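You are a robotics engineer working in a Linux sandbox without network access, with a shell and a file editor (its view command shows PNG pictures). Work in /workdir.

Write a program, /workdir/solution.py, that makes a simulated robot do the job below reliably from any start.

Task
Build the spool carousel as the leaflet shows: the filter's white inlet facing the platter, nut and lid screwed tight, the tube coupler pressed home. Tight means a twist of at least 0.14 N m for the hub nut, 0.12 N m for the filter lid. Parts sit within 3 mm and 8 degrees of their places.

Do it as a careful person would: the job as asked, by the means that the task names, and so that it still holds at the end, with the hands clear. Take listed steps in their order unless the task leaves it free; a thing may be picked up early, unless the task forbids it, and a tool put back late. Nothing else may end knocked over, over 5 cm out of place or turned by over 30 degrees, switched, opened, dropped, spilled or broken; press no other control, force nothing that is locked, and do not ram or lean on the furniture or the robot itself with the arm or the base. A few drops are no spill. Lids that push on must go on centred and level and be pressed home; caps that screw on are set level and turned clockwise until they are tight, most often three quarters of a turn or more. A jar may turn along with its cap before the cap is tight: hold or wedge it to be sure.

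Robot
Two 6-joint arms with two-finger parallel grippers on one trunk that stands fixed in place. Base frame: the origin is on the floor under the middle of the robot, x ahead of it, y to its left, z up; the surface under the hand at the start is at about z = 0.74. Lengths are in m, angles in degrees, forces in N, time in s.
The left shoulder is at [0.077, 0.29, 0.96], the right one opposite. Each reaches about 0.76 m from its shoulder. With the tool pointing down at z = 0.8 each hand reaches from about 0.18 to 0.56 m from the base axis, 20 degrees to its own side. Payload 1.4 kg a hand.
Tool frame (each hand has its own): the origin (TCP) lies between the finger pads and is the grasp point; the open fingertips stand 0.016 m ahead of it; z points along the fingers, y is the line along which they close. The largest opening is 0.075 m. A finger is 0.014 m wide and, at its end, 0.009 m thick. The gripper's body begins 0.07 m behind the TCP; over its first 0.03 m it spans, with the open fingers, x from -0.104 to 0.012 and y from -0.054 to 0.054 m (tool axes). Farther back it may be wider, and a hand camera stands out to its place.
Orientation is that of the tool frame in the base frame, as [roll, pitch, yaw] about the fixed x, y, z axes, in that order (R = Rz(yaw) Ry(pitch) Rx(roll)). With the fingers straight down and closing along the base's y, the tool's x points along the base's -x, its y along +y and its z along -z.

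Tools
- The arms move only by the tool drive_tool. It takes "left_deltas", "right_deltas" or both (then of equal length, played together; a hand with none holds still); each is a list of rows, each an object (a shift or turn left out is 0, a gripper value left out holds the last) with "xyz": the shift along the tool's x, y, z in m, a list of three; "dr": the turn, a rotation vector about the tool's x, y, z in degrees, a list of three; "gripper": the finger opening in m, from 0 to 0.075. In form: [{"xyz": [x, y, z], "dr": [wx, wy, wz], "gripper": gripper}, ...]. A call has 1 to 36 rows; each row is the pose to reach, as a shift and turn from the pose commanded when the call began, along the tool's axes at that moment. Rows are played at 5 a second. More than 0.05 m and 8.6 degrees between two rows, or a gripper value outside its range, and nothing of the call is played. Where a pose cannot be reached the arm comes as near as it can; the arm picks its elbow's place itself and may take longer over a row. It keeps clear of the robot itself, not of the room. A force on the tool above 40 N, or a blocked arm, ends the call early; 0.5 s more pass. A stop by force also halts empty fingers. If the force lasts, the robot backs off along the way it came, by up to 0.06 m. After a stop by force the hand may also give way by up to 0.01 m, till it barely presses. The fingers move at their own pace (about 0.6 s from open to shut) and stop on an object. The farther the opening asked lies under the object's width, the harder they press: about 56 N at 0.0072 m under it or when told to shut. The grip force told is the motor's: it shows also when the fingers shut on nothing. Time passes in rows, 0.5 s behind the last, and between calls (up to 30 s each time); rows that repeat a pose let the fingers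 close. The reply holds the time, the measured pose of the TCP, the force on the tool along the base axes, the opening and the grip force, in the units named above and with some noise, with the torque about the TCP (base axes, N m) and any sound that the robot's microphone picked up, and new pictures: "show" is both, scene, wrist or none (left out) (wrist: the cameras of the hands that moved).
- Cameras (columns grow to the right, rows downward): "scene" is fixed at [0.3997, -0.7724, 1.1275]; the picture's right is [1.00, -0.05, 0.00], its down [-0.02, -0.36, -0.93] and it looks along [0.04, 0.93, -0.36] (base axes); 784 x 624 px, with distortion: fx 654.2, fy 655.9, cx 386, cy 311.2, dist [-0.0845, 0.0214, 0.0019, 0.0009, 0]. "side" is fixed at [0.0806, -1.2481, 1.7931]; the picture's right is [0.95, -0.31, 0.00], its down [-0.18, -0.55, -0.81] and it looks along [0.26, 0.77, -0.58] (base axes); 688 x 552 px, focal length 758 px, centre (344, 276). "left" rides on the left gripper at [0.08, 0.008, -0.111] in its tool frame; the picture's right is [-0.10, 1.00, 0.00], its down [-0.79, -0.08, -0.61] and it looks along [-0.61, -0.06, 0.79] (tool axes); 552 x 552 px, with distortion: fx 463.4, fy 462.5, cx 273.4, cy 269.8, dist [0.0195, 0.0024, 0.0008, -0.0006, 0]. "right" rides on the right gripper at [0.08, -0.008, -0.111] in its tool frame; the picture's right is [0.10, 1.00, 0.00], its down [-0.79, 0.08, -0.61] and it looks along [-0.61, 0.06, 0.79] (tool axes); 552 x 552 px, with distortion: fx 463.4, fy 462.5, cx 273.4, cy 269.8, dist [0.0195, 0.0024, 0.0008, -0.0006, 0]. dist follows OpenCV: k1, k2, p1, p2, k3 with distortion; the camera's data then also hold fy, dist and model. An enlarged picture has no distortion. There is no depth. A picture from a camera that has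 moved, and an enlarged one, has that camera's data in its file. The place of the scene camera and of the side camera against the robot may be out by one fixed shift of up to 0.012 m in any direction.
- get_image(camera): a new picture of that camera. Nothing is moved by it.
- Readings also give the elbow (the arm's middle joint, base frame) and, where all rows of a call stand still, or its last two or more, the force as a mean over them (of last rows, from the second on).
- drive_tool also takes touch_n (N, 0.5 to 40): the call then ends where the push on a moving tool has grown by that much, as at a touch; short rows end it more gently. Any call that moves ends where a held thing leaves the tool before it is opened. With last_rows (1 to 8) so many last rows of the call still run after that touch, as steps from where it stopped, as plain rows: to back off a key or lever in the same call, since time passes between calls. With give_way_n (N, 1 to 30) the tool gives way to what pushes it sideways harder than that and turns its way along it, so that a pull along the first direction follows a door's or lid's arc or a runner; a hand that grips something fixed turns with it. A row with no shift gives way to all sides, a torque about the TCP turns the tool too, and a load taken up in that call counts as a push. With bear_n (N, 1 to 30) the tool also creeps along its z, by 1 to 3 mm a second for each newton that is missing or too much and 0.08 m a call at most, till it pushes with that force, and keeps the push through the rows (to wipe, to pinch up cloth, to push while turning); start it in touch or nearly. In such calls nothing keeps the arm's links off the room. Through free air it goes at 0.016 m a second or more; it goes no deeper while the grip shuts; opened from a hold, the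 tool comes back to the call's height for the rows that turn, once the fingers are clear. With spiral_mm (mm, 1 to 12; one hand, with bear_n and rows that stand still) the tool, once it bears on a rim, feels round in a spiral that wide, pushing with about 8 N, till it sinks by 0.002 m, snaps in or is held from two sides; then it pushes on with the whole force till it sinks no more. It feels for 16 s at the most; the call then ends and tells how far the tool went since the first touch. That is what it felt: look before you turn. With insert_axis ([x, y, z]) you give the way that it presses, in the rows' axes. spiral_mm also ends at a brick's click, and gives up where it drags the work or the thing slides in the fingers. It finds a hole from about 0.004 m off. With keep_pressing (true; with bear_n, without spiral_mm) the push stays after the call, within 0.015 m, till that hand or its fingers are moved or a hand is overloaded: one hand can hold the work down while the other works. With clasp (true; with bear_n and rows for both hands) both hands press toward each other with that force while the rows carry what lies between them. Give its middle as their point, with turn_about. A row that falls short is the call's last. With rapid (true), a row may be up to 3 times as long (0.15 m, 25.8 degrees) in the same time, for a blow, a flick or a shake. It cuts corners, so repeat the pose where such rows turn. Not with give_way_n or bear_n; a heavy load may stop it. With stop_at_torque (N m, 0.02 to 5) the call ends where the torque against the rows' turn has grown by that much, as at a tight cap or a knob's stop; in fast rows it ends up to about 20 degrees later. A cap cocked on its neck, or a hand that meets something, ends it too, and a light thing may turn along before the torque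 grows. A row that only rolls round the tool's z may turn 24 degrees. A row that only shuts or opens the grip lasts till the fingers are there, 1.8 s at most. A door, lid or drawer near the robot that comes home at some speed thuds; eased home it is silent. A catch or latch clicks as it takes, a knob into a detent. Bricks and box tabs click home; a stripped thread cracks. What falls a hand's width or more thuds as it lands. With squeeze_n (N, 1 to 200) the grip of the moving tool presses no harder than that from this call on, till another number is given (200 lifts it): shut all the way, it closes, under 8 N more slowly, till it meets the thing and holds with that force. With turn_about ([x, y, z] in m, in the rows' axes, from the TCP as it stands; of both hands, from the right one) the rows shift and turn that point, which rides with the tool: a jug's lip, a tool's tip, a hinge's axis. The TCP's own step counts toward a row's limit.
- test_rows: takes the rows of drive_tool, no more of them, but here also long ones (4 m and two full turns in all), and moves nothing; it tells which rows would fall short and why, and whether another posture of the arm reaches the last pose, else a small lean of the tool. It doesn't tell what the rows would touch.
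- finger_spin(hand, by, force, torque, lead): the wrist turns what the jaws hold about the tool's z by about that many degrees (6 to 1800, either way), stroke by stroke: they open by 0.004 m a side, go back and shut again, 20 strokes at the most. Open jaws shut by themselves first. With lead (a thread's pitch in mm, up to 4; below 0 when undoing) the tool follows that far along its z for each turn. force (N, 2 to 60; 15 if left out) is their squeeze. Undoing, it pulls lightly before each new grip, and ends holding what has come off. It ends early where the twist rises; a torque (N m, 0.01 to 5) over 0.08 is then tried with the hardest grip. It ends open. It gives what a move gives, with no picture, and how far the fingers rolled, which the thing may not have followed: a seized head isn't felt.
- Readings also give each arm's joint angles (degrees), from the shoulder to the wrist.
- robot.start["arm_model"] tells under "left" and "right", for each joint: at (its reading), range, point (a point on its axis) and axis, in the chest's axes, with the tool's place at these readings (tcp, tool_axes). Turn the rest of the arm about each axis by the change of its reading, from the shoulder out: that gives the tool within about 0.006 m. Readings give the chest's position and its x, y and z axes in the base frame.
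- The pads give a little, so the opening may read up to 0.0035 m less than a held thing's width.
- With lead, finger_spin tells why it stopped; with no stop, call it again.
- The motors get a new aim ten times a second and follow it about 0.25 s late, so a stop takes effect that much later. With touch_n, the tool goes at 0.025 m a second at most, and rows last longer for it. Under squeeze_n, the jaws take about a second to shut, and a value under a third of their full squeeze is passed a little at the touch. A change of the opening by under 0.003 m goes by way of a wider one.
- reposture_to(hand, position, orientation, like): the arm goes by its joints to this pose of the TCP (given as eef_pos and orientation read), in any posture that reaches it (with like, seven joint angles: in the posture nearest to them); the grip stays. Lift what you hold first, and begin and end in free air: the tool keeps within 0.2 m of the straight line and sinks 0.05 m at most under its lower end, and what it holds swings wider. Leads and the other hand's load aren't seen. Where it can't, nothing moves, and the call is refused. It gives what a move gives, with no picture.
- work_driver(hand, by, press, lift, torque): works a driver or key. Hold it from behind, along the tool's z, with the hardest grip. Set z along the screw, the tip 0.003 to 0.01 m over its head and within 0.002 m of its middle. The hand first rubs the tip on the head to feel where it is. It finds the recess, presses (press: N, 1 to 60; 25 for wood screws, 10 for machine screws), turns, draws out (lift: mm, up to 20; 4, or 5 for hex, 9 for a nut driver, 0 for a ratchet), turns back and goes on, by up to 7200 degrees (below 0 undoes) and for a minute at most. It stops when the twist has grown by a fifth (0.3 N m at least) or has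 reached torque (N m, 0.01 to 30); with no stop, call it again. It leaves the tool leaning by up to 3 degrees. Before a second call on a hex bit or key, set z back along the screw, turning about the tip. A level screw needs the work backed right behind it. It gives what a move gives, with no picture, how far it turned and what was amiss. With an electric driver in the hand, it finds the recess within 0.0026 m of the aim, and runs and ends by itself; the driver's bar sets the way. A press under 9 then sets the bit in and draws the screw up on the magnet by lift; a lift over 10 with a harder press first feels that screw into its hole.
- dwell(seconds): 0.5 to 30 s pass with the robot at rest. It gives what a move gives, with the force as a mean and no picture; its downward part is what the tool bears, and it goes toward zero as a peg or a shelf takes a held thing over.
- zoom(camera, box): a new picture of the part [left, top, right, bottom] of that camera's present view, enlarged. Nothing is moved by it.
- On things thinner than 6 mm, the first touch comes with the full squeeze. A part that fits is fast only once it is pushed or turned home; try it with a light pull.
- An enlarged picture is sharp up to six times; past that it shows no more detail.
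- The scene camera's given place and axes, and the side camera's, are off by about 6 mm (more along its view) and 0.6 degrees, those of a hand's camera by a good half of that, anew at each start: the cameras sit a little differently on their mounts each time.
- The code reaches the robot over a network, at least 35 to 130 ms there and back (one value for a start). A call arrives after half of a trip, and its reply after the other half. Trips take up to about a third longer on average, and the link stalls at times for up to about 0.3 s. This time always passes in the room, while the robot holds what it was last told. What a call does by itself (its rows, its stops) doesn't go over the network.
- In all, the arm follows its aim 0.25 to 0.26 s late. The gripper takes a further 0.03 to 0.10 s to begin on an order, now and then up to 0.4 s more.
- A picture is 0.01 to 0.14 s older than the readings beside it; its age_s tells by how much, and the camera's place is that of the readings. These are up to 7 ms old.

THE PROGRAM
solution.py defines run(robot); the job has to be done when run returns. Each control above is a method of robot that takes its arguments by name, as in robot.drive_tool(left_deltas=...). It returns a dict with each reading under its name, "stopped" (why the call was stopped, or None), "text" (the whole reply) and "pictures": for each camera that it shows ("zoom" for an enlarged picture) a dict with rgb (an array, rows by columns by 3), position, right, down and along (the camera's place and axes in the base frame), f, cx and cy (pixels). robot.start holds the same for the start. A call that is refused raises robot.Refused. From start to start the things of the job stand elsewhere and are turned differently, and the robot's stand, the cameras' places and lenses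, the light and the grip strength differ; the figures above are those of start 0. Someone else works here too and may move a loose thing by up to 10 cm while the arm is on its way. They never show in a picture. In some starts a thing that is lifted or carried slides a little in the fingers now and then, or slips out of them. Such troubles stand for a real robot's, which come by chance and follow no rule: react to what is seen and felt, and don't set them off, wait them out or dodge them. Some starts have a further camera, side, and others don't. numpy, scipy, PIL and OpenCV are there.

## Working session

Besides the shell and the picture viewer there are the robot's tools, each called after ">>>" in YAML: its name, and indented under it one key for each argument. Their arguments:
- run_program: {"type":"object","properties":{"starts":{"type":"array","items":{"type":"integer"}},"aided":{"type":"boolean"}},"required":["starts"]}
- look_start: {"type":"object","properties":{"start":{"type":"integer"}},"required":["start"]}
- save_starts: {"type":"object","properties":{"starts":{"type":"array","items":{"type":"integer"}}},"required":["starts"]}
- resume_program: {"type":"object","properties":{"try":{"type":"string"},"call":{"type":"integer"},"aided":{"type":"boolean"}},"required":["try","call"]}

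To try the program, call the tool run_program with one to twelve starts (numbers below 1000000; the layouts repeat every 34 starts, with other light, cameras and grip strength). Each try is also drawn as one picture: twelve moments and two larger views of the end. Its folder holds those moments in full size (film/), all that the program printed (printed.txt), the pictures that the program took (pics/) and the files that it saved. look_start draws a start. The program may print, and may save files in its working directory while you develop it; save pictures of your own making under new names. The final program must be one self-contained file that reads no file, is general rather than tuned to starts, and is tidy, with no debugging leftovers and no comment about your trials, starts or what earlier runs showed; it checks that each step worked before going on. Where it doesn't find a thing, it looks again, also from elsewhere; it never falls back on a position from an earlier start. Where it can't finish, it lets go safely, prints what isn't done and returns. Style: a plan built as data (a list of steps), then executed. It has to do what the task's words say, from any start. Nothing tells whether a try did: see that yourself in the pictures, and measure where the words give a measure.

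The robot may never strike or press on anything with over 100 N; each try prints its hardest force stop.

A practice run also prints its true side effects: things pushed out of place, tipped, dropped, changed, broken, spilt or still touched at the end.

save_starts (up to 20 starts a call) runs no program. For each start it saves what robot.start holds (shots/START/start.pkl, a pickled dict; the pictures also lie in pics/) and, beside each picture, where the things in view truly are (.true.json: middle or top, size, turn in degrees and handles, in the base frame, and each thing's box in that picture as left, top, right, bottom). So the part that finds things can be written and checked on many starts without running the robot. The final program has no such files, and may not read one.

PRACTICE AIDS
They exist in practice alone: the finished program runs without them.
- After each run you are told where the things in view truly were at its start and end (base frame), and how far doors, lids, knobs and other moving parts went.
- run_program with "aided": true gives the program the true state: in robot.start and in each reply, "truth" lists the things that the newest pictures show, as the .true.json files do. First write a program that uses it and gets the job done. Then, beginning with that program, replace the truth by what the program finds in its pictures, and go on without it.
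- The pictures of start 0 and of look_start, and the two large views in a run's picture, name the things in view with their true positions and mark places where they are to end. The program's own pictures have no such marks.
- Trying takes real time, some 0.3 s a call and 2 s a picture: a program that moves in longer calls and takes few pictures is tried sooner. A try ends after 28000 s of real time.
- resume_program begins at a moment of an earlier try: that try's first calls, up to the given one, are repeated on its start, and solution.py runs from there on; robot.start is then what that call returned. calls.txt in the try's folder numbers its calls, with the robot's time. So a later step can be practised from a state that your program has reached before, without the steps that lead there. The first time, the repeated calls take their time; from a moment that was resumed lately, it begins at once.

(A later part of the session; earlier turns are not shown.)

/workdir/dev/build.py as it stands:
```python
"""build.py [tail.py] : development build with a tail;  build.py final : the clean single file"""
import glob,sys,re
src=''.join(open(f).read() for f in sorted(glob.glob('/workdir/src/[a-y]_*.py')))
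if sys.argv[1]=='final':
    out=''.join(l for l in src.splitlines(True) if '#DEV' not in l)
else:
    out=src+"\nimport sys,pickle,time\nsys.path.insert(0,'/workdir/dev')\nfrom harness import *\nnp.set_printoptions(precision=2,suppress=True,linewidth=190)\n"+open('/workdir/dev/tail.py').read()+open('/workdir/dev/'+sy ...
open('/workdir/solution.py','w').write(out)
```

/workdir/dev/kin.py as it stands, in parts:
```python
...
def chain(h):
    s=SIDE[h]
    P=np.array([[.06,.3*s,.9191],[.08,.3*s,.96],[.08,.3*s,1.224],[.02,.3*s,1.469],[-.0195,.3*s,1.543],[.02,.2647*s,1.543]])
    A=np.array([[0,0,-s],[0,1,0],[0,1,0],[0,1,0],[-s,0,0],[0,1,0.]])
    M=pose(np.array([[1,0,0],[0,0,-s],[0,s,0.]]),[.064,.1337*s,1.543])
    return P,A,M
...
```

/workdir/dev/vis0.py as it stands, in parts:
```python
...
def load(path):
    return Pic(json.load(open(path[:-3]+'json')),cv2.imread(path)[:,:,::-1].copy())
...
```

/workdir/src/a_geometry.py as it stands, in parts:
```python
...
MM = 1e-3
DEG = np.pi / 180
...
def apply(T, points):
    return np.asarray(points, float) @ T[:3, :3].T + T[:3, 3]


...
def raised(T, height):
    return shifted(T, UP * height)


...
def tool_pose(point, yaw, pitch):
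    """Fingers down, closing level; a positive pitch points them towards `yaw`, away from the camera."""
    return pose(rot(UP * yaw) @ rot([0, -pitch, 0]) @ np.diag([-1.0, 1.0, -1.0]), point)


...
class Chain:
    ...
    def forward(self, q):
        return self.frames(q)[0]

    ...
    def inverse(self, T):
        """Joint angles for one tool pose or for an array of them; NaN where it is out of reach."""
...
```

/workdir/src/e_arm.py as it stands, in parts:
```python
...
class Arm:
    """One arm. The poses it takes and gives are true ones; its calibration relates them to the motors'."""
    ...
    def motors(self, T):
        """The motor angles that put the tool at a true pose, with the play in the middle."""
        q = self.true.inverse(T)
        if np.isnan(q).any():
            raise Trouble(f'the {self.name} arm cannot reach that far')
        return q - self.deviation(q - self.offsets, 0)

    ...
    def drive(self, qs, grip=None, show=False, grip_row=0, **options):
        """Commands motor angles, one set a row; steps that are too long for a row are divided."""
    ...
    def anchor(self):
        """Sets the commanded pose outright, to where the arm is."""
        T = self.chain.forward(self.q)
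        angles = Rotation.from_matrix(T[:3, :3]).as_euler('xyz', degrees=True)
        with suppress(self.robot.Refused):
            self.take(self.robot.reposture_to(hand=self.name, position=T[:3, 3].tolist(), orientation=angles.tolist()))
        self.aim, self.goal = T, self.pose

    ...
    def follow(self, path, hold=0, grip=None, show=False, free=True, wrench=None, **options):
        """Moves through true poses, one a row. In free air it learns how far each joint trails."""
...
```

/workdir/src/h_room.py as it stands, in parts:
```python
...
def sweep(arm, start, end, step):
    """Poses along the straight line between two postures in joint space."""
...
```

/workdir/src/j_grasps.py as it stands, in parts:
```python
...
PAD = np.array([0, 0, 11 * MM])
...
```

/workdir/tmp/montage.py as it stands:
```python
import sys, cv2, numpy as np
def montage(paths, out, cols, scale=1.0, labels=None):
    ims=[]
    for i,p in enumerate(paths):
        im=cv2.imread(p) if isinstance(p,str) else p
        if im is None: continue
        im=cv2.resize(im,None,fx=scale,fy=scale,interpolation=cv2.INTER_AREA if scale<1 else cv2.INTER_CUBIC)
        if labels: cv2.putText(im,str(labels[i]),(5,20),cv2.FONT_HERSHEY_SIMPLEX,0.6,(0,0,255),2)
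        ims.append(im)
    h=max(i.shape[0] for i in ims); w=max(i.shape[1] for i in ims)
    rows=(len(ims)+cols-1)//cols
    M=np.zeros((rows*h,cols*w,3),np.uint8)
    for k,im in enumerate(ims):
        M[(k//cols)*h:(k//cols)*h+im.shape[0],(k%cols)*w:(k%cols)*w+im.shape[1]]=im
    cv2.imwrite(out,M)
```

```bash
cd /workdir && for s in 0 3; do grep -E "STEP|down|shut|grasp|TROUBLE|MISS" runs/023_start$s/log.txt | awk '/STEP/{printf "\n%s: ",$3} !/STEP/{ $1=""; printf "%s |",$0}' | cut -c1-330 | head -20; echo; done
```

```text
cage:  grasp 0.73 at 360 259 765 yaw -7 pitch -5 | grasp 0.73 at 360 260 765 yaw -7 pitch -5 | down [ 1.04 -0.25 -0.3 ] q3 107 | shut 22.7 21.3 [ 0.86 -0.43 0.12] |
ball:  grasp 2.34 at 430 -70 760 yaw -48 pitch 15 | grasp 2.34 at 431 -67 760 yaw -48 pitch 15 | down [-0.15 -0.41 2.19] q3 52 | shut 17.5 21.9 [ 0.21 -1.08 3.59] |
ball:  grasp 3.13 at 449 -146 760 yaw 19 pitch -5 | grasp 3.13 at 449 -146 760 yaw 19 pitch -5 | down [-0.54 -0.84 -0.45] q3 65 | shut 17.3 21.4 [-1.23 -1.4 0.14] |
ball:  grasp 2.23 at 456 -236 760 yaw 8 pitch -5 | grasp 2.23 at 457 -236 760 yaw 8 pitch -5 | down [0.56 0.45 1.15] q3 73 | shut 17.4 21.3 [2.44 0.62 1.95] |
ball:  grasp 2.51 at 423 -198 760 yaw 25 pitch -5 | grasp 2.51 at 424 -197 760 yaw 25 pitch -5 | down [ 0.15 0.1 -0.59] q3 83 | shut 17.1 21.5 [ 0.19 0.15 -1.98] |
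ball:  grasp 2.69 at 506 -126 760 yaw -13 pitch -0 | grasp 2.69 at 505 -127 760 yaw -18 pitch -0 | down [ 0.77 -0.35 0.6 ] q3 47 | shut 17.4 21.2 [-0.77 -0.82 -2.13] |
ball:  grasp 3.14 at 611 101 759 yaw -36 pitch 30 | grasp 3.20 at 613 101 759 yaw -35 pitch 30 | down [-0.53 0.02 1.7 ] q3 50 | shut 17.6 21.3 [-1.26 0.5 -1.24] |
platter:  TROUBLE the platter was not where it had been seen | grasp 6.03 at 684 267 766 yaw -3 pitch 35 | grasp 6.26 at 685 266 766 yaw -3 pitch 35 | down [ 0.39 0.37 -1.74] q3 33 | shut 33.3 21.2 [-0.32 0.29 1.73] |
adapter:  grasp 2.35 at 353 -154 759 yaw 23 pitch 5 | grasp 2.35 at 353 -155 759 yaw 26 pitch 5 | down [-0.46 0.2 0.67] q3 113 | shut 50.0 21.7 [-0.46 0.2 0.83] |
bearing:  grasp 4.46 at 564 157 775 yaw 90 pitch -5 | grasp 4.57 at 564 157 775 yaw -268 pitch -5 | down [-0.44 -0.35 0.75] q3 48 | shut 21.1 20.9 [ 1.69 -0.7 3.39] | TROUBLE the left arm was stopped: stopped in row 10 (left hand): the held thing left the tool; the commanded pose is now the measured one | grasp 4.89 at 547 133 7
washer:  grasp 3.64 at 564 103 769 yaw 90 pitch -10 | grasp 3.64 at 564 103 769 yaw 90 pitch -10 | down [ 0.07 0.32 -0.24] q3 43 | shut 19.3 22.0 [ 0.39 0.15 -0.68] |
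nut:  grasp 0.87 at 339 -288 759 yaw 4 pitch 5 | grasp 0.87 at 340 -288 759 yaw 3 pitch 5 | down [ 0.76 -0.16 -0.15] q3 126 | shut 26.9 21.9 [ 0.46 -0.23 0.26] | shut 26.4 | shut 26.8 | shut 26.8 | shut 26.6 | shut 26.9 | shut 26.5 | shut 27.0 | shut 26.7 | shut 26.8 | shut 26.6 |
post:  TROUBLE the post was not where it had been seen | grasp 3.54 at 560 42 820 yaw -0 pitch 25 | grasp 3.29 at 558 41 820 yaw -1 pitch 25 | down [-0.2 -1.08 0.28] q3 42 | shut 10.9 25.3 [ 0.41 -1.46 4.09] |
housing:  grasp 0.23 at 261 -156 771 yaw 88 pitch 0 | grasp 0.23 at 261 -156 771 yaw 88 pitch 0 | down [ 1.66 -0.37 0.2 ] q3 133 | shut 30.9 21.6 [ 2.48 -1.29 0.05] |
felt:  grasp 4.42 at 601 -197 767 yaw -235 pitch -20 | grasp 4.27 at 601 -197 767 yaw -236 pitch -20 | down [ 0.33 -0.94 0.19] q3 46 | shut 18.8 21.4 [ 2.06 -0.28 1.22] |
lid:  grasp 0.39 at 280 -224 759 yaw 40 pitch -0 | grasp 0.39 at 280 -225 759 yaw 40 pitch -0 | down [ 0.64 -0.16 -1.39] q3 133 | shut 33.8 21.3 [ 1.1 -0.19 -1.18] | shut 33.9 | shut 33.7 | shut 34.0 |
coupler:  grasp 2.03 at 622 -53 766 yaw 41 pitch 35 | grasp 2.01 at 621 -54 766 yaw 42 pitch 35 | down [0.85 0.28 1.21] q3 42 | shut 12.7 22.1 [1.81 0.66 4.28] | grasp 1.42 at 384 -159 766 yaw 19 pitch 0 | grasp 1.42 at 384 -159 766 yaw 20 pitch 0 | down [ 0.48 0.17 -0.81] q3 99 | shut 12.9 17.4 [ 0.2 -0.05 -0.38] |


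cage:  grasp 0.66 at 284 417 765 yaw 24 pitch -10 | grasp 0.67 at 284 417 765 yaw 24 pitch -10 | down [0.54 0.16 0.19] q3 116 | shut 22.6 21.5 [ 0.56 -0.07 0.56] |
ball:  grasp 2.17 at 251 -108 760 yaw -91 pitch 5 | grasp 2.18 at 251 -108 760 yaw -91 pitch 5 | down [-0.43 0.28 1.17] q3 71 | shut 17.5 20.8 [-0.58 0.54 1.81] |
ball:  grasp 2.26 at 409 -40 760 yaw -51 pitch 10 | grasp 2.27 at 409 -39 759 yaw -50 pitch 10 | down [0.26 0.11 2.06] q3 61 | shut 17.5 20.6 [-1.13 1.37 0.9 ] |
ball:  grasp 2.84 at 472 74 766 yaw 7 pitch 10 | grasp 2.97 at 472 74 765 yaw 9 pitch 10 | down [0.67 0.66 0.12] q3 69 | shut 17.6 21.7 [ 2.48 -0.47 2.02] |
ball:  grasp 2.72 at 435 -173 760 yaw 20 pitch -5 | grasp 2.72 at 435 -174 759 yaw 22 pitch -5 | down [0.3 0.03 0.45] q3 75 | shut 17.4 21.0 [1.06 0.04 1.03] |
ball:  grasp 2.78 at 519 85 766 yaw -126 pitch -5 | grasp 2.81 at 519 85 765 yaw -125 pitch -5 | down [-0.65 -0.06 1.01] q3 53 | shut 17.4 21.1 [ 0.74 -1.25 5.07] |
ball:  grasp 2.82 at 536 -21 759 yaw -28 pitch 25 | grasp 2.84 at 537 -21 759 yaw -26 pitch 25 | down [ 3.08 -2.52 5.15] q3 43 | shut 17.6 21.2 [ 4.16 -3.21 5.79] |
platter:  grasp 0.15 at 461 466 766 yaw 5 pitch -5 | grasp 0.15 at 461 466 766 yaw 2 pitch -5 | down [ 0.28 -0.04 0.37] q3 56 | shut 33.2 21.6 [0.54 0.15 1.48] |
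adapter:  TROUBLE the adapter was not where it had been seen | grasp 2.62 at 407 -206 759 yaw 39 pitch -15 | grasp 2.62 at 407 -208 759 yaw 40 pitch -15 | down [-0.21 -0.21 -0.55] q3 78 | shut 49.9 20.5 [-0.09 -0.15 -0.11] |
bearing:  grasp 3.88 at 539 264 775 yaw -4 pitch 5 | grasp 3.88 at 539 265 775 yaw -2 pitch 5 | down [-1.06 0.34 -0.65] q3 49 | shut 20.9 21.0 [-0.32 0.19 1.74] |
washer:  grasp 2.56 at 541 209 768 yaw 56 pitch -0 | grasp 2.56 at 541 208 767 yaw 56 pitch -1 | down [-0.88 0.03 0.13] q3 46 | shut 18.7 21.1 [ 0.55 -0.11 2.28] |
nut:  grasp 2.63 at 567 -114 759 yaw 18 pitch 15 | grasp 2.65 at 568 -114 759 yaw 19 pitch 15 | down [-0.12 -0.18 0.86] q3 37 | shut 26.7 20.7 [-0.53 -0.48 0.09] | shut 26.3 | shut 26.5 | shut 27.0 | shut 26.9 | shut 26.5 | shut 26.7 | shut 26.6 | shut 27.0 | shut 26.9 | shut 26.4 | shut 26.8 | shut 26.6 | shut 27.2 | shut 27.0 
post:  grasp 0.91 at 540 149 820 yaw 89 pitch -5 | grasp 0.91 at 541 149 820 yaw 89 pitch -5 | down [-0.62 -0.43 0.17] q3 56 | shut 11.1 24.7 [-0.23 -0.65 0.56] |
housing:  grasp 0.52 at 313 -155 772 yaw 73 pitch -10 | grasp 0.52 at 313 -155 772 yaw 73 pitch -10 | down [ 0.68 -0.64 0.28] q3 111 | shut 31.0 20.5 [ 0.63 -0.55 0.65] |
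felt:  grasp 2.57 at 346 -94 766 yaw -53 pitch 5 | grasp 2.57 at 346 -94 765 yaw -54 pitch 5 | down [-0.49 0.8 -0.76] q3 49 | shut 18.3 20.6 [ 0.3 -0.49 0.64] |
lid:  grasp 0.66 at 503 -78 758 yaw 58 pitch 5 | grasp 0.68 at 504 -78 758 yaw 58 pitch 5 | down [-0.05 -0.11 0.57] q3 43 | shut 33.7 21.1 [-0.29 -0.89 -0.81] | shut 33.9 | shut 34.3 | shut 34.1 |
coupler:  grasp 1.58 at 267 -45 766 yaw -91 pitch 5 | grasp 1.58 at 267 -45 766 yaw -92 pitch 5 | down [-0.11 -0.4 0.65] q3 89 | shut 12.8 24.9 [ 0.36 -0.89 1.09] |
```

```bash
cd /workdir && cat > dev/an19.py <<'E'
from lib import *
rows=[]
for s in range(8):
    D,S=pickle.load(open(f'/workdir/runs/023_start{s}/follow.pkl','rb'))
    for i,d in enumerate(D):
        if d['who'][0]=='grip':
            p=D[i-1]
            rows.append(dict(s=s,n=d['n'],who=d['who'][1],grip=d['grip'],q3=d['q'][2]/DEG,dq=(d['q']-d['q0'])/DEG,dp=(apply(d['P'],PAD)-apply(d['P0'],PAD))/MM,c=(d['cmd']-d['q0'])/DEG,pc=(p['cmd']-p['q'])/DEG,way=d['way'],pw=p['way'],g=d['g'],load=d['load'],s0=d['s0']))
for key in sorted({(r['who'],r['grip']==0) for r in rows}):
    R=[r for r in rows if (r['who'],r['grip']==0)==key]
    dq=np.array([r['dq'] for r in R]);dp=np.array([r['dp'] for r in R])
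    print(key,len(R),'dq mean',dq.mean(0),'sd',dq.std(0),'dp',dp.mean(0),dp.std(0))
R=[r for r in rows if r['who']=='seize' and r['grip']==0]
R.sort(key=lambda r:r['q3'])
for r in R[:45]: print(r['s'],r['n'],'%.0f'%r['q3'],'dq',r['dq'][1:4],'dp',r['dp'],'cmd',r['c'][1:4],'prev',r['pc'][1:4],r['pw'][1:4],r['way'][1:4],r['g'][1:3])
E
cd dev && python3 an19.py
```

```text
('regrip', False) 92 dq mean [-0.1  -0.03 -0.08  0.1  -0.03 -0.04] sd [0.06 0.24 0.48 0.33 0.1  0.07] dp [0.09 0.01 0.58] [0.42 0.51 1.02]
('regrip', True) 92 dq mean [-0.05 -0.05  0.1   0.    0.04  0.  ] sd [0.08 0.19 0.49 0.42 0.07 0.08] dp [ 0.01 -0.39 -0.06] [0.55 0.64 1.34]
('release', np.False_) 128 dq mean [-0.02 -0.03 -0.04  0.09 -0.   -0.01] sd [0.08 0.08 0.2  0.19 0.09 0.08] dp [0.03 0.01 0.38] [0.49 0.57 0.68]
('seize', False) 134 dq mean [-0.03 -0.02 -0.08  0.08 -0.01 -0.01] sd [0.1  0.16 0.53 0.33 0.07 0.07] dp [0.2  0.01 0.47] [0.95 0.53 1.59]
('seize', True) 131 dq mean [-0.02 -0.02 -0.09  0.1   0.   -0.01] sd [0.1  0.1  0.31 0.27 0.07 0.06] dp [ 0.18 -0.08  0.55] [0.71 0.48 1.18]
0 218 32 dq [ 0.02 -0.96  1.24] dp [-0.7  -0.08  3.47] cmd [-0.15  0.03 -0.06] prev [ 0.16  0.76 -0.34] [ 1. -1.  1.] [0. 0. 0.] [14.19  6.09]
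0 290 36 dq [-0.   0.2 -0.6] dp [ 0.94 -1.17 -0.91] cmd [ 0.05 -0.06  0.07] prev [1.85 0.56 0.93] [ 1.  1. -1.] [0. 0. 0.] [13.05  5.2 ]
3 289 37 dq [-0.17  0.47 -0.29] dp [-0.41 -0.3  -0.77] cmd [-0.17 -0.07 -0.06] prev [ 0.69  0.86 -0.79] [ 1.  1. -1.] [0. 0. 0.] [13.56  5.62]
2 225 39 dq [-0.13  0.1   0.22] dp [-0.85 -0.08  0.48] cmd [-0.14 -0.06  0.07] prev [ 0.94 -0.67  0.51] [ 1. -1. -1.] [0. 0. 0.] [13.62  5.74]
0 277 40 dq [ 0.05 -1.2   0.85] dp [ 2.09 -1.22  4.78] cmd [-0.08 -0.21  0.03] prev [ 0.92  0.26 -0.09] [ 1.  1. -1.] [0. 0. 0.] [13.06  5.28]
4 293 40 dq [-0.42  0.72 -0.39] dp [-0.23  0.29  0.73] cmd [-0.18  0.04  0.04] prev [ 1.36 -1.47  0.24] [ 1. -1. -1.] [0. 0. 0.] [13.72  5.81]
4 453 40 dq [-0.21 -0.48  0.36] dp [ 1.03 -0.29  3.79] cmd [-0.26  0.18  0.03] prev [ 0.18  1.85 -1.15] [ 1.  1. -1.] [0. 0. 0.] [12.82  5.19]
5 255 41 dq [-0.02 -0.4   0.33] dp [1.41 1.42 2.09] cmd [-0.15 -0.08 -0.01] prev [ 0.9   0.15 -0.24] [ 1.  1. -1.] [0. 0. 0.] [12.88  5.01]
0 592 41 dq [-0.05 -0.73  0.73] dp [ 0.61 -0.38  3.81] cmd [-0.04 -0.13 -0.1 ] prev [-0.92  0.26 -0.33] [-1.  1. -1.] [0. 0. 0.] [13.29  5.79]
0 753 41 dq [ 0.07 -0.82  0.67] dp [0.96 0.38 3.07] cmd [-0.26  0.01  0.26] prev [ 0.14  1.09 -0.51] [ 1. -1.  1.] [0. 0. 0.] [13.93  6.03]
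5 454 42 dq [-0.05  0.01  0.02] dp [0.07 0.01 0.42] cmd [-0.06  0.09 -0.03] prev [1.15 0.06 0.  ] [ 1.  1. -1.] [0. 0. 0.] [12.75  5.1 ]
3 177 43 dq [ 0.16 -0.4   0.05] dp [ 1.07 -0.69  0.64] cmd [-0.07 -0.04 -0.2 ] prev [ 1.    0.05 -0.56] [ 1. -1. -1.] [0. 0. 0.] [13.7   5.87]
0 389 43 dq [-0.13  0.36 -0.42] dp [ 0.32 -0.16 -0.44] cmd [-0.21 -0.13  0.  ] prev [ 1.14 -0.61  0.41] [ 1.  1. -1.] [0. 0. 0.] [12.98  5.12]
6 154 43 dq [-0.04  0.04 -0.05] dp [0.06 0.3  0.14] cmd [-0.16 -0.14 -0.02] prev [ 0.78  0.33 -0.45] [ 1.  1. -1.] [0. 0. 0.] [12.97  5.14]
0 329 43 dq [-0.11  0.11 -0.09] dp [0.21 0.01 0.44] cmd [-0.35 -0.05  0.02] prev [-0.16  1.29 -0.75] [ 1.  1. -1.] [0. 0. 0.] [13.02  5.2 ]
2 200 44 dq [ 0.01 -0.22  0.11] dp [ 0.65 -0.56  1.16] cmd [-0.04 -0.08  0.03] prev [ 1.   -0.5   0.28] [ 1. -1.  1.] [0. 0. 0.] [13.81  5.95]
4 273 44 dq [-0.08  0.11 -0.05] dp [-0.04  0.03  0.2 ] cmd [-0.17 -0.06  0.01] prev [ 1.28 -0.66  0.43] [ 1.  1. -1.] [0. 0. 0.] [12.84  4.99]
3 543 44 dq [ 0.03  0.27 -0.21] dp [-0.24 -0.78 -1.38] cmd [-0.07 -0.23  0.15] prev [ 1.1  -0.14  0.03] [ 1.  1. -1.] [0. 0. 0.] [13.06  5.25]
2 292 44 dq [ 0.06 -1.21  0.95] dp [ 1.69 -1.34  4.73] cmd [-0.27 -0.11  0.06] prev [ 0.64  0.8  -0.15] [ 1.  1. -1.] [0. 0. 0.] [12.95  5.18]
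4 183 45 dq [ 0.   -0.05  0.05] dp [ 0.24 -0.52  0.22] cmd [-0.01 -0.18  0.01] prev [ 1.33 -0.42  0.24] [ 1.  1. -1.] [0. 0. 0.] [13.75  5.9 ]
2 184 45 dq [-0.04 -0.26  0.2 ] dp [ 0.43 -0.33  1.7 ] cmd [-0.18 -0.    0.03] prev [ 0.8  -0.42 -0.48] [ 1. -1. -1.] [0. 0. 0.] [13.19  5.82]
0 647 45 dq [ 0.21 -0.63  0.2 ] dp [1.73 0.66 1.03] cmd [-0.18 -0.14  0.27] prev [0.87 0.19 0.1 ] [ 1.  1. -1.] [0. 0. 0.] [13.05  5.17]
3 269 46 dq [-0.11 -0.28  0.17] dp [ 1.43 -0.14  2.15] cmd [-0.25 -0.03 -0.02] prev [ 0.67  0.58 -0.62] [ 1.  1. -1.] [0. 0. 0.] [12.78  5.07]
7 189 47 dq [-0.23  0.3  -0.07] dp [-0.8   0.04  0.51] cmd [-0.11 -0.14  0.06] prev [ 0.93 -0.68  0.11] [ 1. -1. -1.] [0. 0. 0.] [13.04  5.21]
0 261 47 dq [-0.01 -0.56  0.26] dp [ 2.13 -0.36  2.63] cmd [-0.08 -0.2   0.04] prev [-0.95  0.25 -0.37] [-1.  1. -1.] [0. 0. 0.] [12.72  5.06]
2 269 48 dq [-0.02 -0.12  0.15] dp [0.14 0.09 0.75] cmd [-0.08 -0.08  0.08] prev [ 1.    0.49 -0.5 ] [ 1.  1. -1.] [0. 0. 0.] [12.73  5.1 ]
5 519 48 dq [ 0.06 -0.23  0.48] dp [-0.43  0.41  0.66] cmd [-0.06 -0.14 -0.04] prev [ 0.87  0.46 -0.61] [ 1.  1. -1.] [0. 0. 0.] [12.66  4.92]
2 160 48 dq [-0.08 -0.04  0.01] dp [0.37 0.21 1.02] cmd [ 0.05 -0.14  0.2 ] prev [ 0.96 -0.57  0.55] [ 1. -1.  1.] [0. 0. 0.] [13.79  5.95]
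0 347 48 dq [-0.39  0.59 -0.43] dp [-0.04 -0.04  0.53] cmd [-0.27 -0.21  0.01] prev [ 0.83 -0.67  0.48] [ 1.  1. -1.] [0. 0. 0.] [12.73  5.  ]
0 159 48 dq [-0.26  1.05 -0.79] dp [-1.54 -0.47 -2.73] cmd [-0.18 -0.15  0.03] prev [ 0.86  0.26 -0.21] [ 1.  1. -1.] [0. 0. 0.] [12.76  5.03]
2 136 48 dq [-0.1   0.17 -0.07] dp [-0.27  0.01  0.05] cmd [-0.04 -0.12  0.11] prev [ 1.    0.19 -0.32] [ 1.  1. -1.] [0. 0. 0.] [13.45  5.71]
2 89 48 dq [ 0.28 -0.13  0.05] dp [ 0.02  0.7  -1.89] cmd [-0.07  0.01  0.05] prev [ 1.11 -0.42 -0.37] [ 1. -1. -1.] [0. 0. 0.] [13.34  5.67]
4 89 48 dq [-0.04  0.41  0.12] dp [-2.18  1.27 -1.7 ] cmd [-0.14  0.17  0.07] prev [ 1.04 -0.62  0.03] [ 1. -1. -1.] [0. 0. 0.] [13.15  5.49]
5 150 48 dq [-0.08 -0.11  0.2 ] dp [0.34 0.23 1.36] cmd [-0.09 -0.17  0.  ] prev [ 0.8   0.48 -0.41] [ 1.  1. -1.] [0. 0. 0.] [13.43  5.69]
3 523 49 dq [ 0.01 -0.34  0.12] dp [ 0.79 -1.28  1.4 ] cmd [-0.23 -0.07 -0.03] prev [ 0.98 -0.19 -0.  ] [ 1.  1. -1.] [0. 0. 0.] [12.87  5.26]
4 611 49 dq [-0.06 -0.3  -0.23] dp [ 1.51 -1.91  1.27] cmd [-0.38 -0.04  0.01] prev [ 0.28  0.1  -0.04] [ 1.  1. -1.] [0. 0. 0.] [12.71  5.09]
3 250 49 dq [-0.06 -0.41  0.47] dp [ 0.74 -0.16  2.38] cmd [-0.24 -0.   -0.03] prev [ 0.69  0.43 -0.48] [ 1.  1. -1.] [0. 0. 0.] [12.78  5.22]
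1 157 49 dq [ 0.05 -0.24 -0.02] dp [ 1.01 -0.42  0.98] cmd [-0.05 -0.08 -0.18] prev [ 1.05 -0.02 -0.43] [ 1. -1. -1.] [0. 0. 0.] [13.64  5.86]
7 146 50 dq [-0.05  0.01  0.05] dp [-0.01 -0.04  0.4 ] cmd [ 0.08 -0.07  0.01] prev [ 1.   -0.37 -0.4 ] [ 1. -1. -1.] [0. 0. 0.] [13.41  5.72]
7 277 50 dq [-0.23  0.3  -0.16] dp [-0.17 -0.05  0.67] cmd [-0.17 -0.14  0.12] prev [ 0.9  -0.15  0.3 ] [ 1.  1. -1.] [0. 0. 0.] [12.69  5.05]
5 235 50 dq [ 0.03 -0.22  0.39] dp [-0.13 -0.2   0.87] cmd [-0.08 -0.06  0.  ] prev [ 1.04  0.22 -0.07] [ 1.  1. -1.] [0. 0. 0.] [12.56  4.96]
5 129 50 dq [ 0.01 -0.33 -0.08] dp [1.82 0.97 1.33] cmd [-0.02 -0.21  0.01] prev [ 0.78 -0.   -0.73] [ 1. -1. -1.] [0. 0. 0.] [12.91  5.29]
6 89 50 dq [ 0.01 -0.    0.09] dp [-0.39 -0.19 -0.12] cmd [-0.12 -0.17 -0.01] prev [ 1.32 -0.85  0.36] [ 1. -1. -1.] [0. 0. 0.] [12.85  5.22]
7 254 50 dq [-0.11 -0.17  0.16] dp [ 0.83 -0.18  1.59] cmd [-0.16 -0.17  0.15] prev [ 1.02 -0.23  0.3 ] [ 1.  1. -1.] [0. 0. 0.] [12.7   5.16]
5 105 50 dq [ 0.11 -0.43  0.43] dp [ 0.42 -0.46  1.1 ] cmd [-0.05 -0.15  0.04] prev [ 0.69  0.7  -0.62] [ 1.  1. -1.] [0. 0. 0.] [13.04  5.41]
```

```bash
cd /workdir && cat > dev/an20.py <<'E'
from lib import *
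seq=[]
for s in range(8):
    D,S=pickle.load(open(f'/workdir/runs/023_start{s}/follow.pkl','rb'))
    for i,d in enumerate(D):
        if d['who'][:2]==['glide','descend']: seq.append([d]);d['s']=s
        elif d['who'][0]=='descend': seq[-1].append(d)
err=lambda d:(apply(d['P'],PAD)-apply(d['T'],PAD))/MM
for lo,hi in((0,45),(45,55),(55,70),(70,100),(100,180)):
    Q=[q for q in seq if lo<q[0]['q'][2]/DEG<hi]
    for k in range(4):
        E=np.array([err(q[k]) for q in Q if len(q)>k])
        if len(E): print(lo,hi,'try',k,len(E),'mean',E.mean(0),'rms',np.sqrt((E**2).mean(0)))
    E=np.array([err(q[-1]) for q in Q]);print('   final rms',np.sqrt((E**2).mean(0)),'max',abs(E).max(0))
for q in seq:
    if len(q)==4 and np.linalg.norm(err(q[-1])*[1,1,.5])>1.8:
        print(q[0]['s'],q[0]['n'],q[0]['who'][2],q[0]['load'],'q3 %.0f'%(q[0]['q'][2]/DEG))
        for d in q: print('    ',err(d),'q-want',(d['q']-d['want'])/DEG,'way',d['way'][1:4],'cmd-q',((d['cmd']-d['q'])/DEG)[1:4])
E
cd dev && python3 an20.py
```

```text
0 45 try 0 40 mean [-0.22 -0.49 -1.03] rms [1.38 1.47 3.55]
0 45 try 1 25 mean [0.41 0.12 2.16] rms [2.1  1.97 5.87]
0 45 try 2 19 mean [ 0.57 -0.16  1.  ] rms [2.54 1.38 3.36]
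0 45 try 3 10 mean [ 0.96 -0.41  0.9 ] rms [2.93 1.78 4.25]
   final rms [1.54 1.02 2.32] max [7.92 4.15 8.13]
45 55 try 0 79 mean [-0.37  0.2  -0.19] rms [1.24 0.95 1.61]
45 55 try 1 32 mean [ 0.34 -0.29  0.27] rms [1.59 1.33 1.93]
45 55 try 2 22 mean [ 0.81 -0.03  0.2 ] rms [1.68 0.88 2.24]
45 55 try 3 20 mean [ 0.94 -0.23  0.6 ] rms [1.88 1.34 2.88]
   final rms [1.09 0.89 1.72] max [4.79 4.13 6.4 ]
55 70 try 0 54 mean [-0.15 -0.34 -0.03] rms [0.89 0.99 1.51]
55 70 try 1 17 mean [-0.26 -0.01 -0.57] rms [1.1  1.09 1.74]
55 70 try 2 8 mean [ 1.02 -0.01  0.69] rms [1.33 0.56 1.71]
55 70 try 3 5 mean [0.12 0.73 0.56] rms [0.69 0.81 1.25]
   final rms [0.55 0.6  1.11] max [1.46 1.8  2.27]
70 100 try 0 107 mean [-0.12 -0.19 -0.16] rms [0.72 0.82 0.95]
70 100 try 1 28 mean [ 0.35  0.06 -0.04] rms [1.33 0.98 1.19]
70 100 try 2 15 mean [ 0.79 -0.35  0.24] rms [1.3  0.7  0.88]
70 100 try 3 10 mean [ 0.6  -0.19  0.32] rms [0.94 0.68 1.01]
   final rms [0.53 0.61 0.82] max [2.09 1.52 2.49]
100 180 try 0 65 mean [ 0.24 -0.16  0.11] rms [0.81 0.67 0.74]
100 180 try 1 8 mean [ 0.77 -0.21 -0.18] rms [1.15 0.8  0.83]
100 180 try 2 4 mean [ 1.17 -0.71 -0.27] rms [1.25 0.83 0.94]
100 180 try 3 3 mean [ 1.03 -0.05  0.39] rms [1.53 0.46 0.69]
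   final rms [0.71 0.51 0.68] max [1.98 1.15 1.75]
0 114 insert ball q3 45
     [-1.72  0.08  0.  ] q-want [ 0.26  0.34 -0.61  0.59 -0.05  0.19] way [ 1.  1. -1.] cmd-q [ 0.54  1.01 -0.99]
     [-2.69 -2.79 -4.85] q-want [-0.1  -0.05  1.22 -0.64 -0.13  0.33] way [ 1.  1. -1.] cmd-q [ 0.93 -0.83  0.22]
     [ 0.25  0.28 -2.53] q-want [ 0.01 -0.16  0.83 -0.96  0.17 -0.25] way [ 1.  1. -1.] cmd-q [ 0.94 -0.49  0.54]
     [-0.26 -4.13 -6.4 ] q-want [-0.3  -0.4   2.26 -1.59  0.15 -0.37] way [ 1.  1. -1.] cmd-q [ 1.13 -1.92  1.2 ]
0 286 seize None q3 35
     [ 3.52 -2.32  9.01] q-want [ 0.03 -0.15 -1.8   0.98 -0.32  0.22] way [-1.  1. -1.] cmd-q [-0.73  2.15 -1.25]
     [ 8.36 -4.57  7.33] q-want [-0.01 -0.78 -0.15 -1.49 -0.43 -0.15] way [ 1.  1. -1.] cmd-q [1.78 0.52 1.23]
     [ 8.02 -4.25  8.15] q-want [ 0.07 -0.8  -0.27 -1.15 -0.23 -0.1 ] way [ 1.  1. -1.] cmd-q [1.8  0.64 0.89]
     [ 7.92 -4.15  8.13] q-want [ 0.05 -0.84 -0.19 -1.19 -0.23 -0.12] way [ 1.  1. -1.] cmd-q [1.85 0.56 0.93]
0 325 seize None q3 43
     [ 1.05 -1.37 -0.16] q-want [ 0.07  0.6  -1.16  0.42  0.03  0.02] way [ 1.  1. -1.] cmd-q [ 0.15  1.55 -0.77]
     [-0.5   1.13 -2.35] q-want [ 0.03  0.64 -0.69  0.52 -0.04  0.07] way [ 1.  1. -1.] cmd-q [ 0.1   1.11 -0.86]
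     [-0.57  1.65 -2.77] q-want [-0.08  0.18  0.28 -0.18 -0.08  0.06] way [ 1.  1. -1.] cmd-q [ 0.5   0.12 -0.16]
     [-1.21 -0.99 -2.75] q-want [ 0.25  0.79 -0.92  0.41 -0.08  0.09] way [ 1.  1. -1.] cmd-q [-0.16  1.29 -0.75]
0 362 seize None q3 116
     [3.23 0.11 0.17] q-want [-0.29  0.32 -0.63  0.13  0.04 -0.46] way [ 1.  1. -1.] cmd-q [ 0.4   0.86 -0.45]
     [ 2.17 -0.16 -0.52] q-want [-0.02  0.34 -0.42  0.    0.07 -0.19] way [ 1.  1. -1.] cmd-q [ 0.37  0.74 -0.33]
     [ 0.9  -1.27 -0.9 ] q-want [-0.04  0.05  0.12 -0.35  0.16 -0.31] way [ 1.  1. -1.] cmd-q [0.62 0.25 0.03]
     [1.98 0.6  1.17] q-want [ 0.08 -0.34  0.1  -0.44 -0.02 -0.2 ] way [ 1.  1. -1.] cmd-q [1.01 0.28 0.13]
1 153 seize None q3 51
     [-0.71  1.31 -1.74] q-want [ 0.08 -0.12  0.62 -0.49  0.04 -0.02] way [ 1.  1. -1.] cmd-q [ 1.08 -0.21 -0.23]
     [ 2.95 -0.9   1.81] q-want [ 0.08 -0.17  0.3  -1.06  0.14  0.05] way [ 1. -1. -1.] cmd-q [ 1.09 -0.93  0.39]
     [ 2.95 -0.7   2.45] q-want [-0.09 -0.18  0.13 -0.73  0.15  0.  ] way [ 1. -1. -1.] cmd-q [ 1.11 -0.76  0.05]
     [ 4.23 -1.59  5.05] q-want [-0.1  -0.09 -0.6  -0.24  0.13 -0.08] way [ 1. -1. -1.] cmd-q [ 1.05 -0.02 -0.43]
1 176 seize None q3 54
     [-0.62  0.15 -2.11] q-want [ 0.13 -0.04  0.56 -0.56 -0.04 -0.02] way [ 1.  1. -1.] cmd-q [ 0.93 -0.17 -0.08]
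     [ 2.68 -1.36  1.42] q-want [-0.08  0.06 -0.31 -0.38 -0.12 -0.12] way [ 1. -1. -1.] cmd-q [ 0.79 -0.26 -0.25]
     [1.65 0.26 0.12] q-want [-0.04 -0.07  0.16 -0.55  0.26 -0.06] way [ 1. -1. -1.] cmd-q [ 0.92 -0.64 -0.02]
     [ 3.46 -1.72  2.84] q-want [-0.07  0.18 -0.86  0.02 -0.17 -0.01] way [ 1. -1. -1.] cmd-q [ 0.65  0.38 -0.57]
2 94 insert ball q3 72
     [-1.09  1.16 -1.34] q-want [ 0.03  0.3  -0.13  0.25 -0.01  0.04] way [ 1.  1. -1.] cmd-q [ 0.46  0.53 -0.44]
     [-1.3   0.28  0.39] q-want [ 0.17 -0.01 -0.04  0.28  0.04  0.08] way [ 1.  1. -1.] cmd-q [ 0.74  0.41 -0.48]
     [ 1.15 -0.47 -0.05] q-want [-0.17  0.02 -0.12 -0.21 -0.02  0.05] way [ 1.  1. -1.] cmd-q [ 0.72  0.45 -0.01]
     [ 1.54 -1.33  0.82] q-want [ 0.09  0.14 -0.51  0.16 -0.04  0.01] way [ 1.  1. -1.] cmd-q [ 0.6   0.88 -0.37]
2 221 seize None q3 39
     [-2.49  0.13 -2.99] q-want [ 0.05  0.01  0.59 -0.18  0.02  0.23] way [ 1.  1. -1.] cmd-q [ 0.78 -0.24 -0.07]
     [ 1.44 -0.45  4.49] q-want [ 0.14 -0.55  0.14 -0.07  0.02  0.23] way [ 1. -1. -1.] cmd-q [ 1.27 -0.63 -0.2 ]
     [6.18 0.18 7.95] q-want [ 0.06 -0.27 -1.03 -0.08 -0.01  0.15] way [ 1. -1. -1.] cmd-q [ 1.09  0.58 -0.19]
     [ 2.42 -0.15  0.47] q-want [ 0.06 -0.12  0.22 -0.79 -0.01  0.15] way [ 1. -1. -1.] cmd-q [ 0.94 -0.67  0.51]
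2 288 seize None q3 46
     [-2.2   0.15 -4.8 ] q-want [ 0.04  0.61 -0.14 -0.    0.15  0.47] way [ 1.  1. -1.] cmd-q [ 0.17  0.44 -0.26]
     [ 0.36 -1.57 -0.37] q-want [ 0.05  0.27 -0.43 -0.01  0.13  0.17] way [ 1.  1. -1.] cmd-q [ 0.52  0.74 -0.25]
     [-1.63  1.25 -2.72] q-want [-0.1   0.17  0.25 -0.08  0.12  0.21] way [ 1.  1. -1.] cmd-q [ 0.59  0.07 -0.17]
     [ 2.38 -1.08  2.08] q-want [-0.11  0.05 -0.53 -0.1   0.16  0.14] way [ 1.  1. -1.] cmd-q [ 0.64  0.8  -0.15]
2 504 seize None q3 80
     [-0.41 -1.2   0.04] q-want [-0.26 -0.04  0.05  0.04 -0.08  0.24] way [ 1.  1. -1.] cmd-q [ 0.68  0.39 -0.19]
     [1.43 0.19 1.77] q-want [ 0.1  -0.02 -0.35  0.24 -0.08 -0.4 ] way [ 1. -1. -1.] cmd-q [ 0.67 -0.13 -0.4 ]
     [1.1  0.31 2.01] q-want [ 0.08 -0.1  -0.29  0.22 -0.08  0.05] way [ 1. -1. -1.] cmd-q [ 0.77 -0.16 -0.38]
     [2.09 0.73 1.83] q-want [ 0.09  0.03 -0.42  0.05 -0.15 -0.09] way [ 1. -1. -1.] cmd-q [ 0.69  0.   -0.21]
2 512 insert housing q3 42
     [-1.84 -0.74 -1.92] q-want [ 0.06  0.71 -1.16  1.17  0.15  0.05] way [-1.  1. -1.] cmd-q [-1.7   1.69 -1.32]
     [-0.52  3.55  0.92] q-want [ 0.15  0.07 -0.22 -0.5  -0.24  0.02] way [ 1. -1. -1.] cmd-q [ 0.69 -0.18  0.3 ]
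     [-2.28  0.5   0.01] q-want [ 0.09 -0.31  0.55 -0.19 -0.15  0.02] way [ 1. -1. -1.] cmd-q [ 1.03 -0.95  0.02]
     [-2.42 -0.66 -0.47] q-want [ 0.06 -0.43  0.82 -0.17  0.06 -0.01] way [ 1. -1. -1.] cmd-q [ 1.17 -1.23 -0.01]
3 173 seize None q3 45
     [-1.22  2.14 -2.88] q-want [ 0.02 -0.06  0.68 -0.35 -0.01 -0.06] way [ 1.  1. -1.] cmd-q [ 0.86 -0.23 -0.28]
     [ 0.37 -1.87  4.36] q-want [ 0.26 -0.61  0.33 -0.24  0.01 -0.07] way [ 1. -1. -1.] cmd-q [ 1.33 -0.94 -0.36]
     [ 1.71 -1.61  0.19] q-want [-0.13 -0.03  0.18 -0.8  -0.12 -0.16] way [ 1. -1. -1.] cmd-q [ 0.87 -0.75  0.2 ]
     [ 3.08 -2.52  5.15] q-want [-0.11 -0.17 -0.63 -0.05 -0.09 -0.16] way [ 1. -1. -1.] cmd-q [ 1.    0.05 -0.56]
3 334 regrip nut q3 29
     [0.85 1.79 3.84] q-want [ 0.18 -0.07 -0.75  0.29  0.22 -0.17] way [-1.  1. -1.] cmd-q [-1.12  1.24 -0.64]
     [ 1.71  4.85 16.25] q-want [ 0.11 -0.57 -2.55  1.51 -0.27 -0.12] way [-1.  1. -1.] cmd-q [-0.63  3.06 -1.84]
     [0.72 1.11 5.88] q-want [ 0.13  0.26 -1.82  1.24  0.26 -0.18] way [-1.  1. -1.] cmd-q [-1.46  2.34 -1.58]
     [0.35 2.15 6.74] q-want [ 0.09  0.01 -1.58  0.99 -0.19 -0.14] way [-1.  1. -1.] cmd-q [-1.22  2.1  -1.35]
4 164 insert ball q3 35
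     [-2.53 -5.7  -5.01] q-want [-0.19 -0.65  2.45 -0.7   0.03  0.01] way [ 1.  1. -1.] cmd-q [ 1.6  -2.02  0.36]
     [-1.04 -3.26 -4.45] q-want [-0.12 -0.05  1.13 -0.38  0.05  0.05] way [ 1.  1. -1.] cmd-q [ 1.   -0.73  0.05]
     [ 0.15 -1.14 -1.81] q-want [-0.06  0.03  0.37 -0.22  0.04  0.08] way [ 1.  1. -1.] cmd-q [ 0.79 -0.03 -0.15]
     [-0.06  0.53 -5.31] q-want [ 0.28  0.3   0.65 -1.07  0.08  0.1 ] way [ 1.  1. -1.] cmd-q [ 0.53 -0.31  0.7 ]
4 607 seize None q3 50
     [-0.96  2.77  0.09] q-want [ 0.04 -0.77  1.62 -0.71  0.11  0.09] way [ 1.  1. -1.] cmd-q [ 1.41 -1.06  0.39]
     [-1.59  0.32  0.23] q-want [ 0.16 -0.5   0.94 -0.5  -0.24  0.03] way [ 1.  1. -1.] cmd-q [ 1.16 -0.44  0.17]
     [-0.94  0.52 -1.22] q-want [ 0.19  0.45 -0.58  0.53  0.18  0.13] way [ 1.  1. -1.] cmd-q [ 0.23  1.07 -0.86]
     [-1.6   1.53 -4.69] q-want [ 0.17  0.39  0.4  -0.3   0.13  0.1 ] way [ 1.  1. -1.] cmd-q [ 0.28  0.1  -0.04]
5 125 seize None q3 51
     [-1.12 -0.06 -1.24] q-want [-0.11  0.36 -0.42  0.44 -0.02 -0.08] way [ 1.  1. -1.] cmd-q [ 0.52  0.8  -0.77]
     [0.84 1.05 1.39] q-want [-0.02  0.   -0.35  0.13 -0.12 -0.08] way [ 1. -1. -1.] cmd-q [ 0.84 -0.42 -0.48]
     [2.21 1.63 2.9 ] q-want [-0.05  0.07 -0.84  0.35 -0.13 -0.11] way [ 1. -1. -1.] cmd-q [ 0.79  0.07 -0.71]
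     [1.83 1.32 2.41] q-want [ 0.03  0.1  -0.78  0.36 -0.03 -0.13] way [ 1. -1. -1.] cmd-q [ 0.78 -0.   -0.73]
6 85 seize None q3 50
     [-2.35  0.01 -0.99] q-want [-0.08  0.08  0.06  0.32  0.18 -0.15] way [ 1.  1. -1.] cmd-q [ 0.72  0.34 -0.78]
     [ 1.44 -0.06  1.43] q-want [-0.03  0.29 -0.9   0.57  0.08 -0.2 ] way [ 1. -1. -1.] cmd-q [ 0.49  0.21 -1.06]
     [4.42 0.53 2.24] q-want [-0.12 -0.43  0.3  -1.11  0.1  -0.2 ] way [ 1. -1. -1.] cmd-q [ 1.22 -0.99  0.6 ]
     [4.79 0.52 4.03] q-want [ 0.03 -0.55  0.16 -0.84  0.2  -0.25] way [ 1. -1. -1.] cmd-q [ 1.32 -0.85  0.36]
6 228 insert adapter q3 52
     [-0.67 -1.52 -2.72] q-want [ 0.02  0.36 -0.03  0.17 -0.01  0.01] way [ 1.  1. -1.] cmd-q [ 0.4   0.49 -0.61]
     [-1.17 -2.   -1.25] q-want [ 0.1  -0.12  0.47  0.01 -0.06 -0.02] way [ 1.  1. -1.] cmd-q [ 0.82 -0.06 -0.45]
     [-1.03 -0.46 -1.93] q-want [ 0.19 -0.26  0.9  -0.72 -0.04 -0.07] way [ 1.  1. -1.] cmd-q [ 0.96 -0.53  0.26]
     [0.59 1.51 3.5 ] q-want [-0.09 -0.16 -0.51  0.28  0.01 -0.06] way [ 1.  1. -1.] cmd-q [ 0.83  0.86 -0.73]
```

```bash
cd /workdir && ls dev/ | tr '\n' ' ' && cat > dev/t7.py <<'E'
def run(robot):
    r=_R[0]=Rec(robot)
    a=Arm(r,'left',1);a.anchor()
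    # a pose with a nearly straight elbow
    for x in np.arange(.4,.7,.002):
        T=tool_pose([x,.15,.90],-15*DEG,10*DEG)
        if a.true.inverse(T)[2]<44*DEG: break
    a.follow(sweep(a,a.goal,T,.04),hold=2)
    q=a.motors(T);N=a.chain.forward(q)
    def rows(hs): return [a.chain.inverse(raised(N,h*MM)) for h in hs]
    def report(name,Q):
        Q=np.array(Q);P=np.array([a.chain.forward(q)[:3,3] for q in Q])-N[:3,3]
        print(name,'q mean',(Q.mean(0)-q)/DEG,'sd',Q.std(0)/DEG,'p sd',P.std(0)/MM)
    for name in 'ABCDE':
        Q=[]
        for k in range(8):
            a.drive(rows([15,30,30]))
            if name=='A': a.drive(rows([22,14,7,2,0,0]))
            if name=='B': a.drive(rows([22,14,8,5,*np.arange(4.75,-.1,-.25),0]))
            if name in'CDE': a.drive(rows([22,14,8,5,5]))
            if name=='C': a.drive(rows([*np.arange(4.75,-.1,-.25),0]))
            if name=='E': a.drive(rows([0,0]))
            if name=='D':
                for h in np.arange(4.75,-.1,-.25): a.drive(rows([h]))
            Q.append(a.q.copy())
        report(name,Q)
E
python3 dev/build.py t7.py
```

```text
__pycache__ an1.py an10.py an11.py an12.py an13.py an14.py an15.py an16.py an17.py an18.py an19.py an2.py an20.py an3.py an4.py an5.py an6.py an7.py an8.py an9.py build.py bundle.py c_parts_dims.py cal1.py cal2.py cal3.py cal4.py cal5.pkl cal5.py cal6.py cal7.py cal_005.pkl close.py det1.py det2.py det3.py det4.py dims.py dims2.py dims3.py exp1.py exp2.py fake.py finger.pkl finger.py finger2.pkl finger2.py harness.py kin.py lib.py m.py mm.py ortho1.py probe.pkl rundet.sh sum.sh surveyopt.py sv1.py sv2.py sv3.py sv4.py t1.py t2.py t3.py t4.py t5.py t6.py tail.py vis0.py wrap.py 
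```

>>> run_program:
  starts: [3]

```text
start 3: the program crashed; ended at 317 s after 245 calls; force stops 0; side effects: none; picture: runs/024_start3/film.png
truly, at the start (base frame, m): carousel base middle [0.368, 0.1, 0.773], turned -87.0 degrees; ball cage middle [0.292, 0.416, 0.749], turned -137.0 degrees; steel ball middle [0.528, 0.087, 0.755], turned -41.0 degrees; steel ball middle [0.55, -0.024, 0.749], turned 157.0 degrees; steel ball middle [0.444, -0.17, 0.749], turned 165.0 degrees; steel ball middle [0.419, -0.04, 0.749], turned -122.0 degrees; steel ball middle [0.259, -0.107, 0.749], turned -74.0 degrees; steel ball middle [0.482, 0.075, 0.755], turned -147.0 degrees; spool platter middle [0.47, 0.466, 0.753], turned -9.0 degrees; ball bearing middle [0.55, 0.264, 0.759], turned -90.0 degrees; hub adapter middle [0.425, -0.108, 0.751], turned 90.0 degrees; brass washer middle [0.55, 0.209, 0.757], turned -90.0 degrees; filter post middle [0.55, 0.149, 0.786], turned -90.0 degrees; filter housing middle [0.319, -0.157, 0.759], turned 33.0 degrees; felt wiper middle [0.355, -0.094, 0.749], turned -8.0 degrees; hub nut middle [0.577, -0.109, 0.746], turned 1.0 degrees
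truly, at the end (base frame, m): carousel base middle [0.368, 0.1, 0.773], turned -87.0 degrees; ball cage middle [0.292, 0.416, 0.749], turned -137.0 degrees; steel ball middle [0.528, 0.087, 0.755], turned -41.0 degrees; steel ball middle [0.55, -0.024, 0.749], turned 157.0 degrees; steel ball middle [0.444, -0.17, 0.749], turned 165.0 degrees; steel ball middle [0.419, -0.04, 0.749], turned -122.0 degrees; steel ball middle [0.259, -0.107, 0.749], turned -74.0 degrees; steel ball middle [0.482, 0.075, 0.755], turned -147.0 degrees; spool platter middle [0.47, 0.466, 0.753], turned -9.0 degrees; ball bearing middle [0.55, 0.264, 0.759], turned -90.0 degrees; hub adapter middle [0.425, -0.108, 0.751], turned 90.0 degrees; brass washer middle [0.55, 0.209, 0.757], turned -90.0 degrees; filter post middle [0.55, 0.149, 0.786], turned -90.0 degrees; filter housing middle [0.319, -0.157, 0.759], turned 33.0 degrees; felt wiper middle [0.355, -0.094, 0.749], turned -8.0 degrees; hub nut middle [0.577, -0.109, 0.746], turned 1.0 degrees
A q mean [ 0.    0.87 -0.33  0.32  0.   -0.04] sd [0.04 0.22 0.49 0.26 0.01 0.03] p sd [0.53 0.4  0.65]
B q mean [-0.    0.93 -0.71  0.53  0.   -0.04] sd [0.02 0.13 0.35 0.24 0.01 0.04] p sd [0.21 0.19 0.54]
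C q mean [ 0.    0.75 -0.14  0.27 -0.01 -0.1 ] sd [0.01 0.12 0.24 0.14 0.01 0.01] p sd [0.33 0.13 0.86]
D q mean [-0.01  2.17 -4.13  2.66 -0.01 -0.11] sd [0.04 1.04 2.32 1.37 0.02 0.03] p sd [1.51 0.3  2.31]
Traceback (most recent call last):
  File "solution.py", line 2489, in run
    a.drive(rows([15,30,30]))
    ~~~~~~~^^^^^^^^^^^^^^^^^^
  File "solution.py", line 904, in drive
    raise Trouble(f'the {self.name} arm was stopped: {why}')
<run_path>.Trouble: the left arm was stopped: row 2 (row 2: joint 4 at its end (1 is at the shoulder); short by 0.005 m and 0.0 degrees)
```

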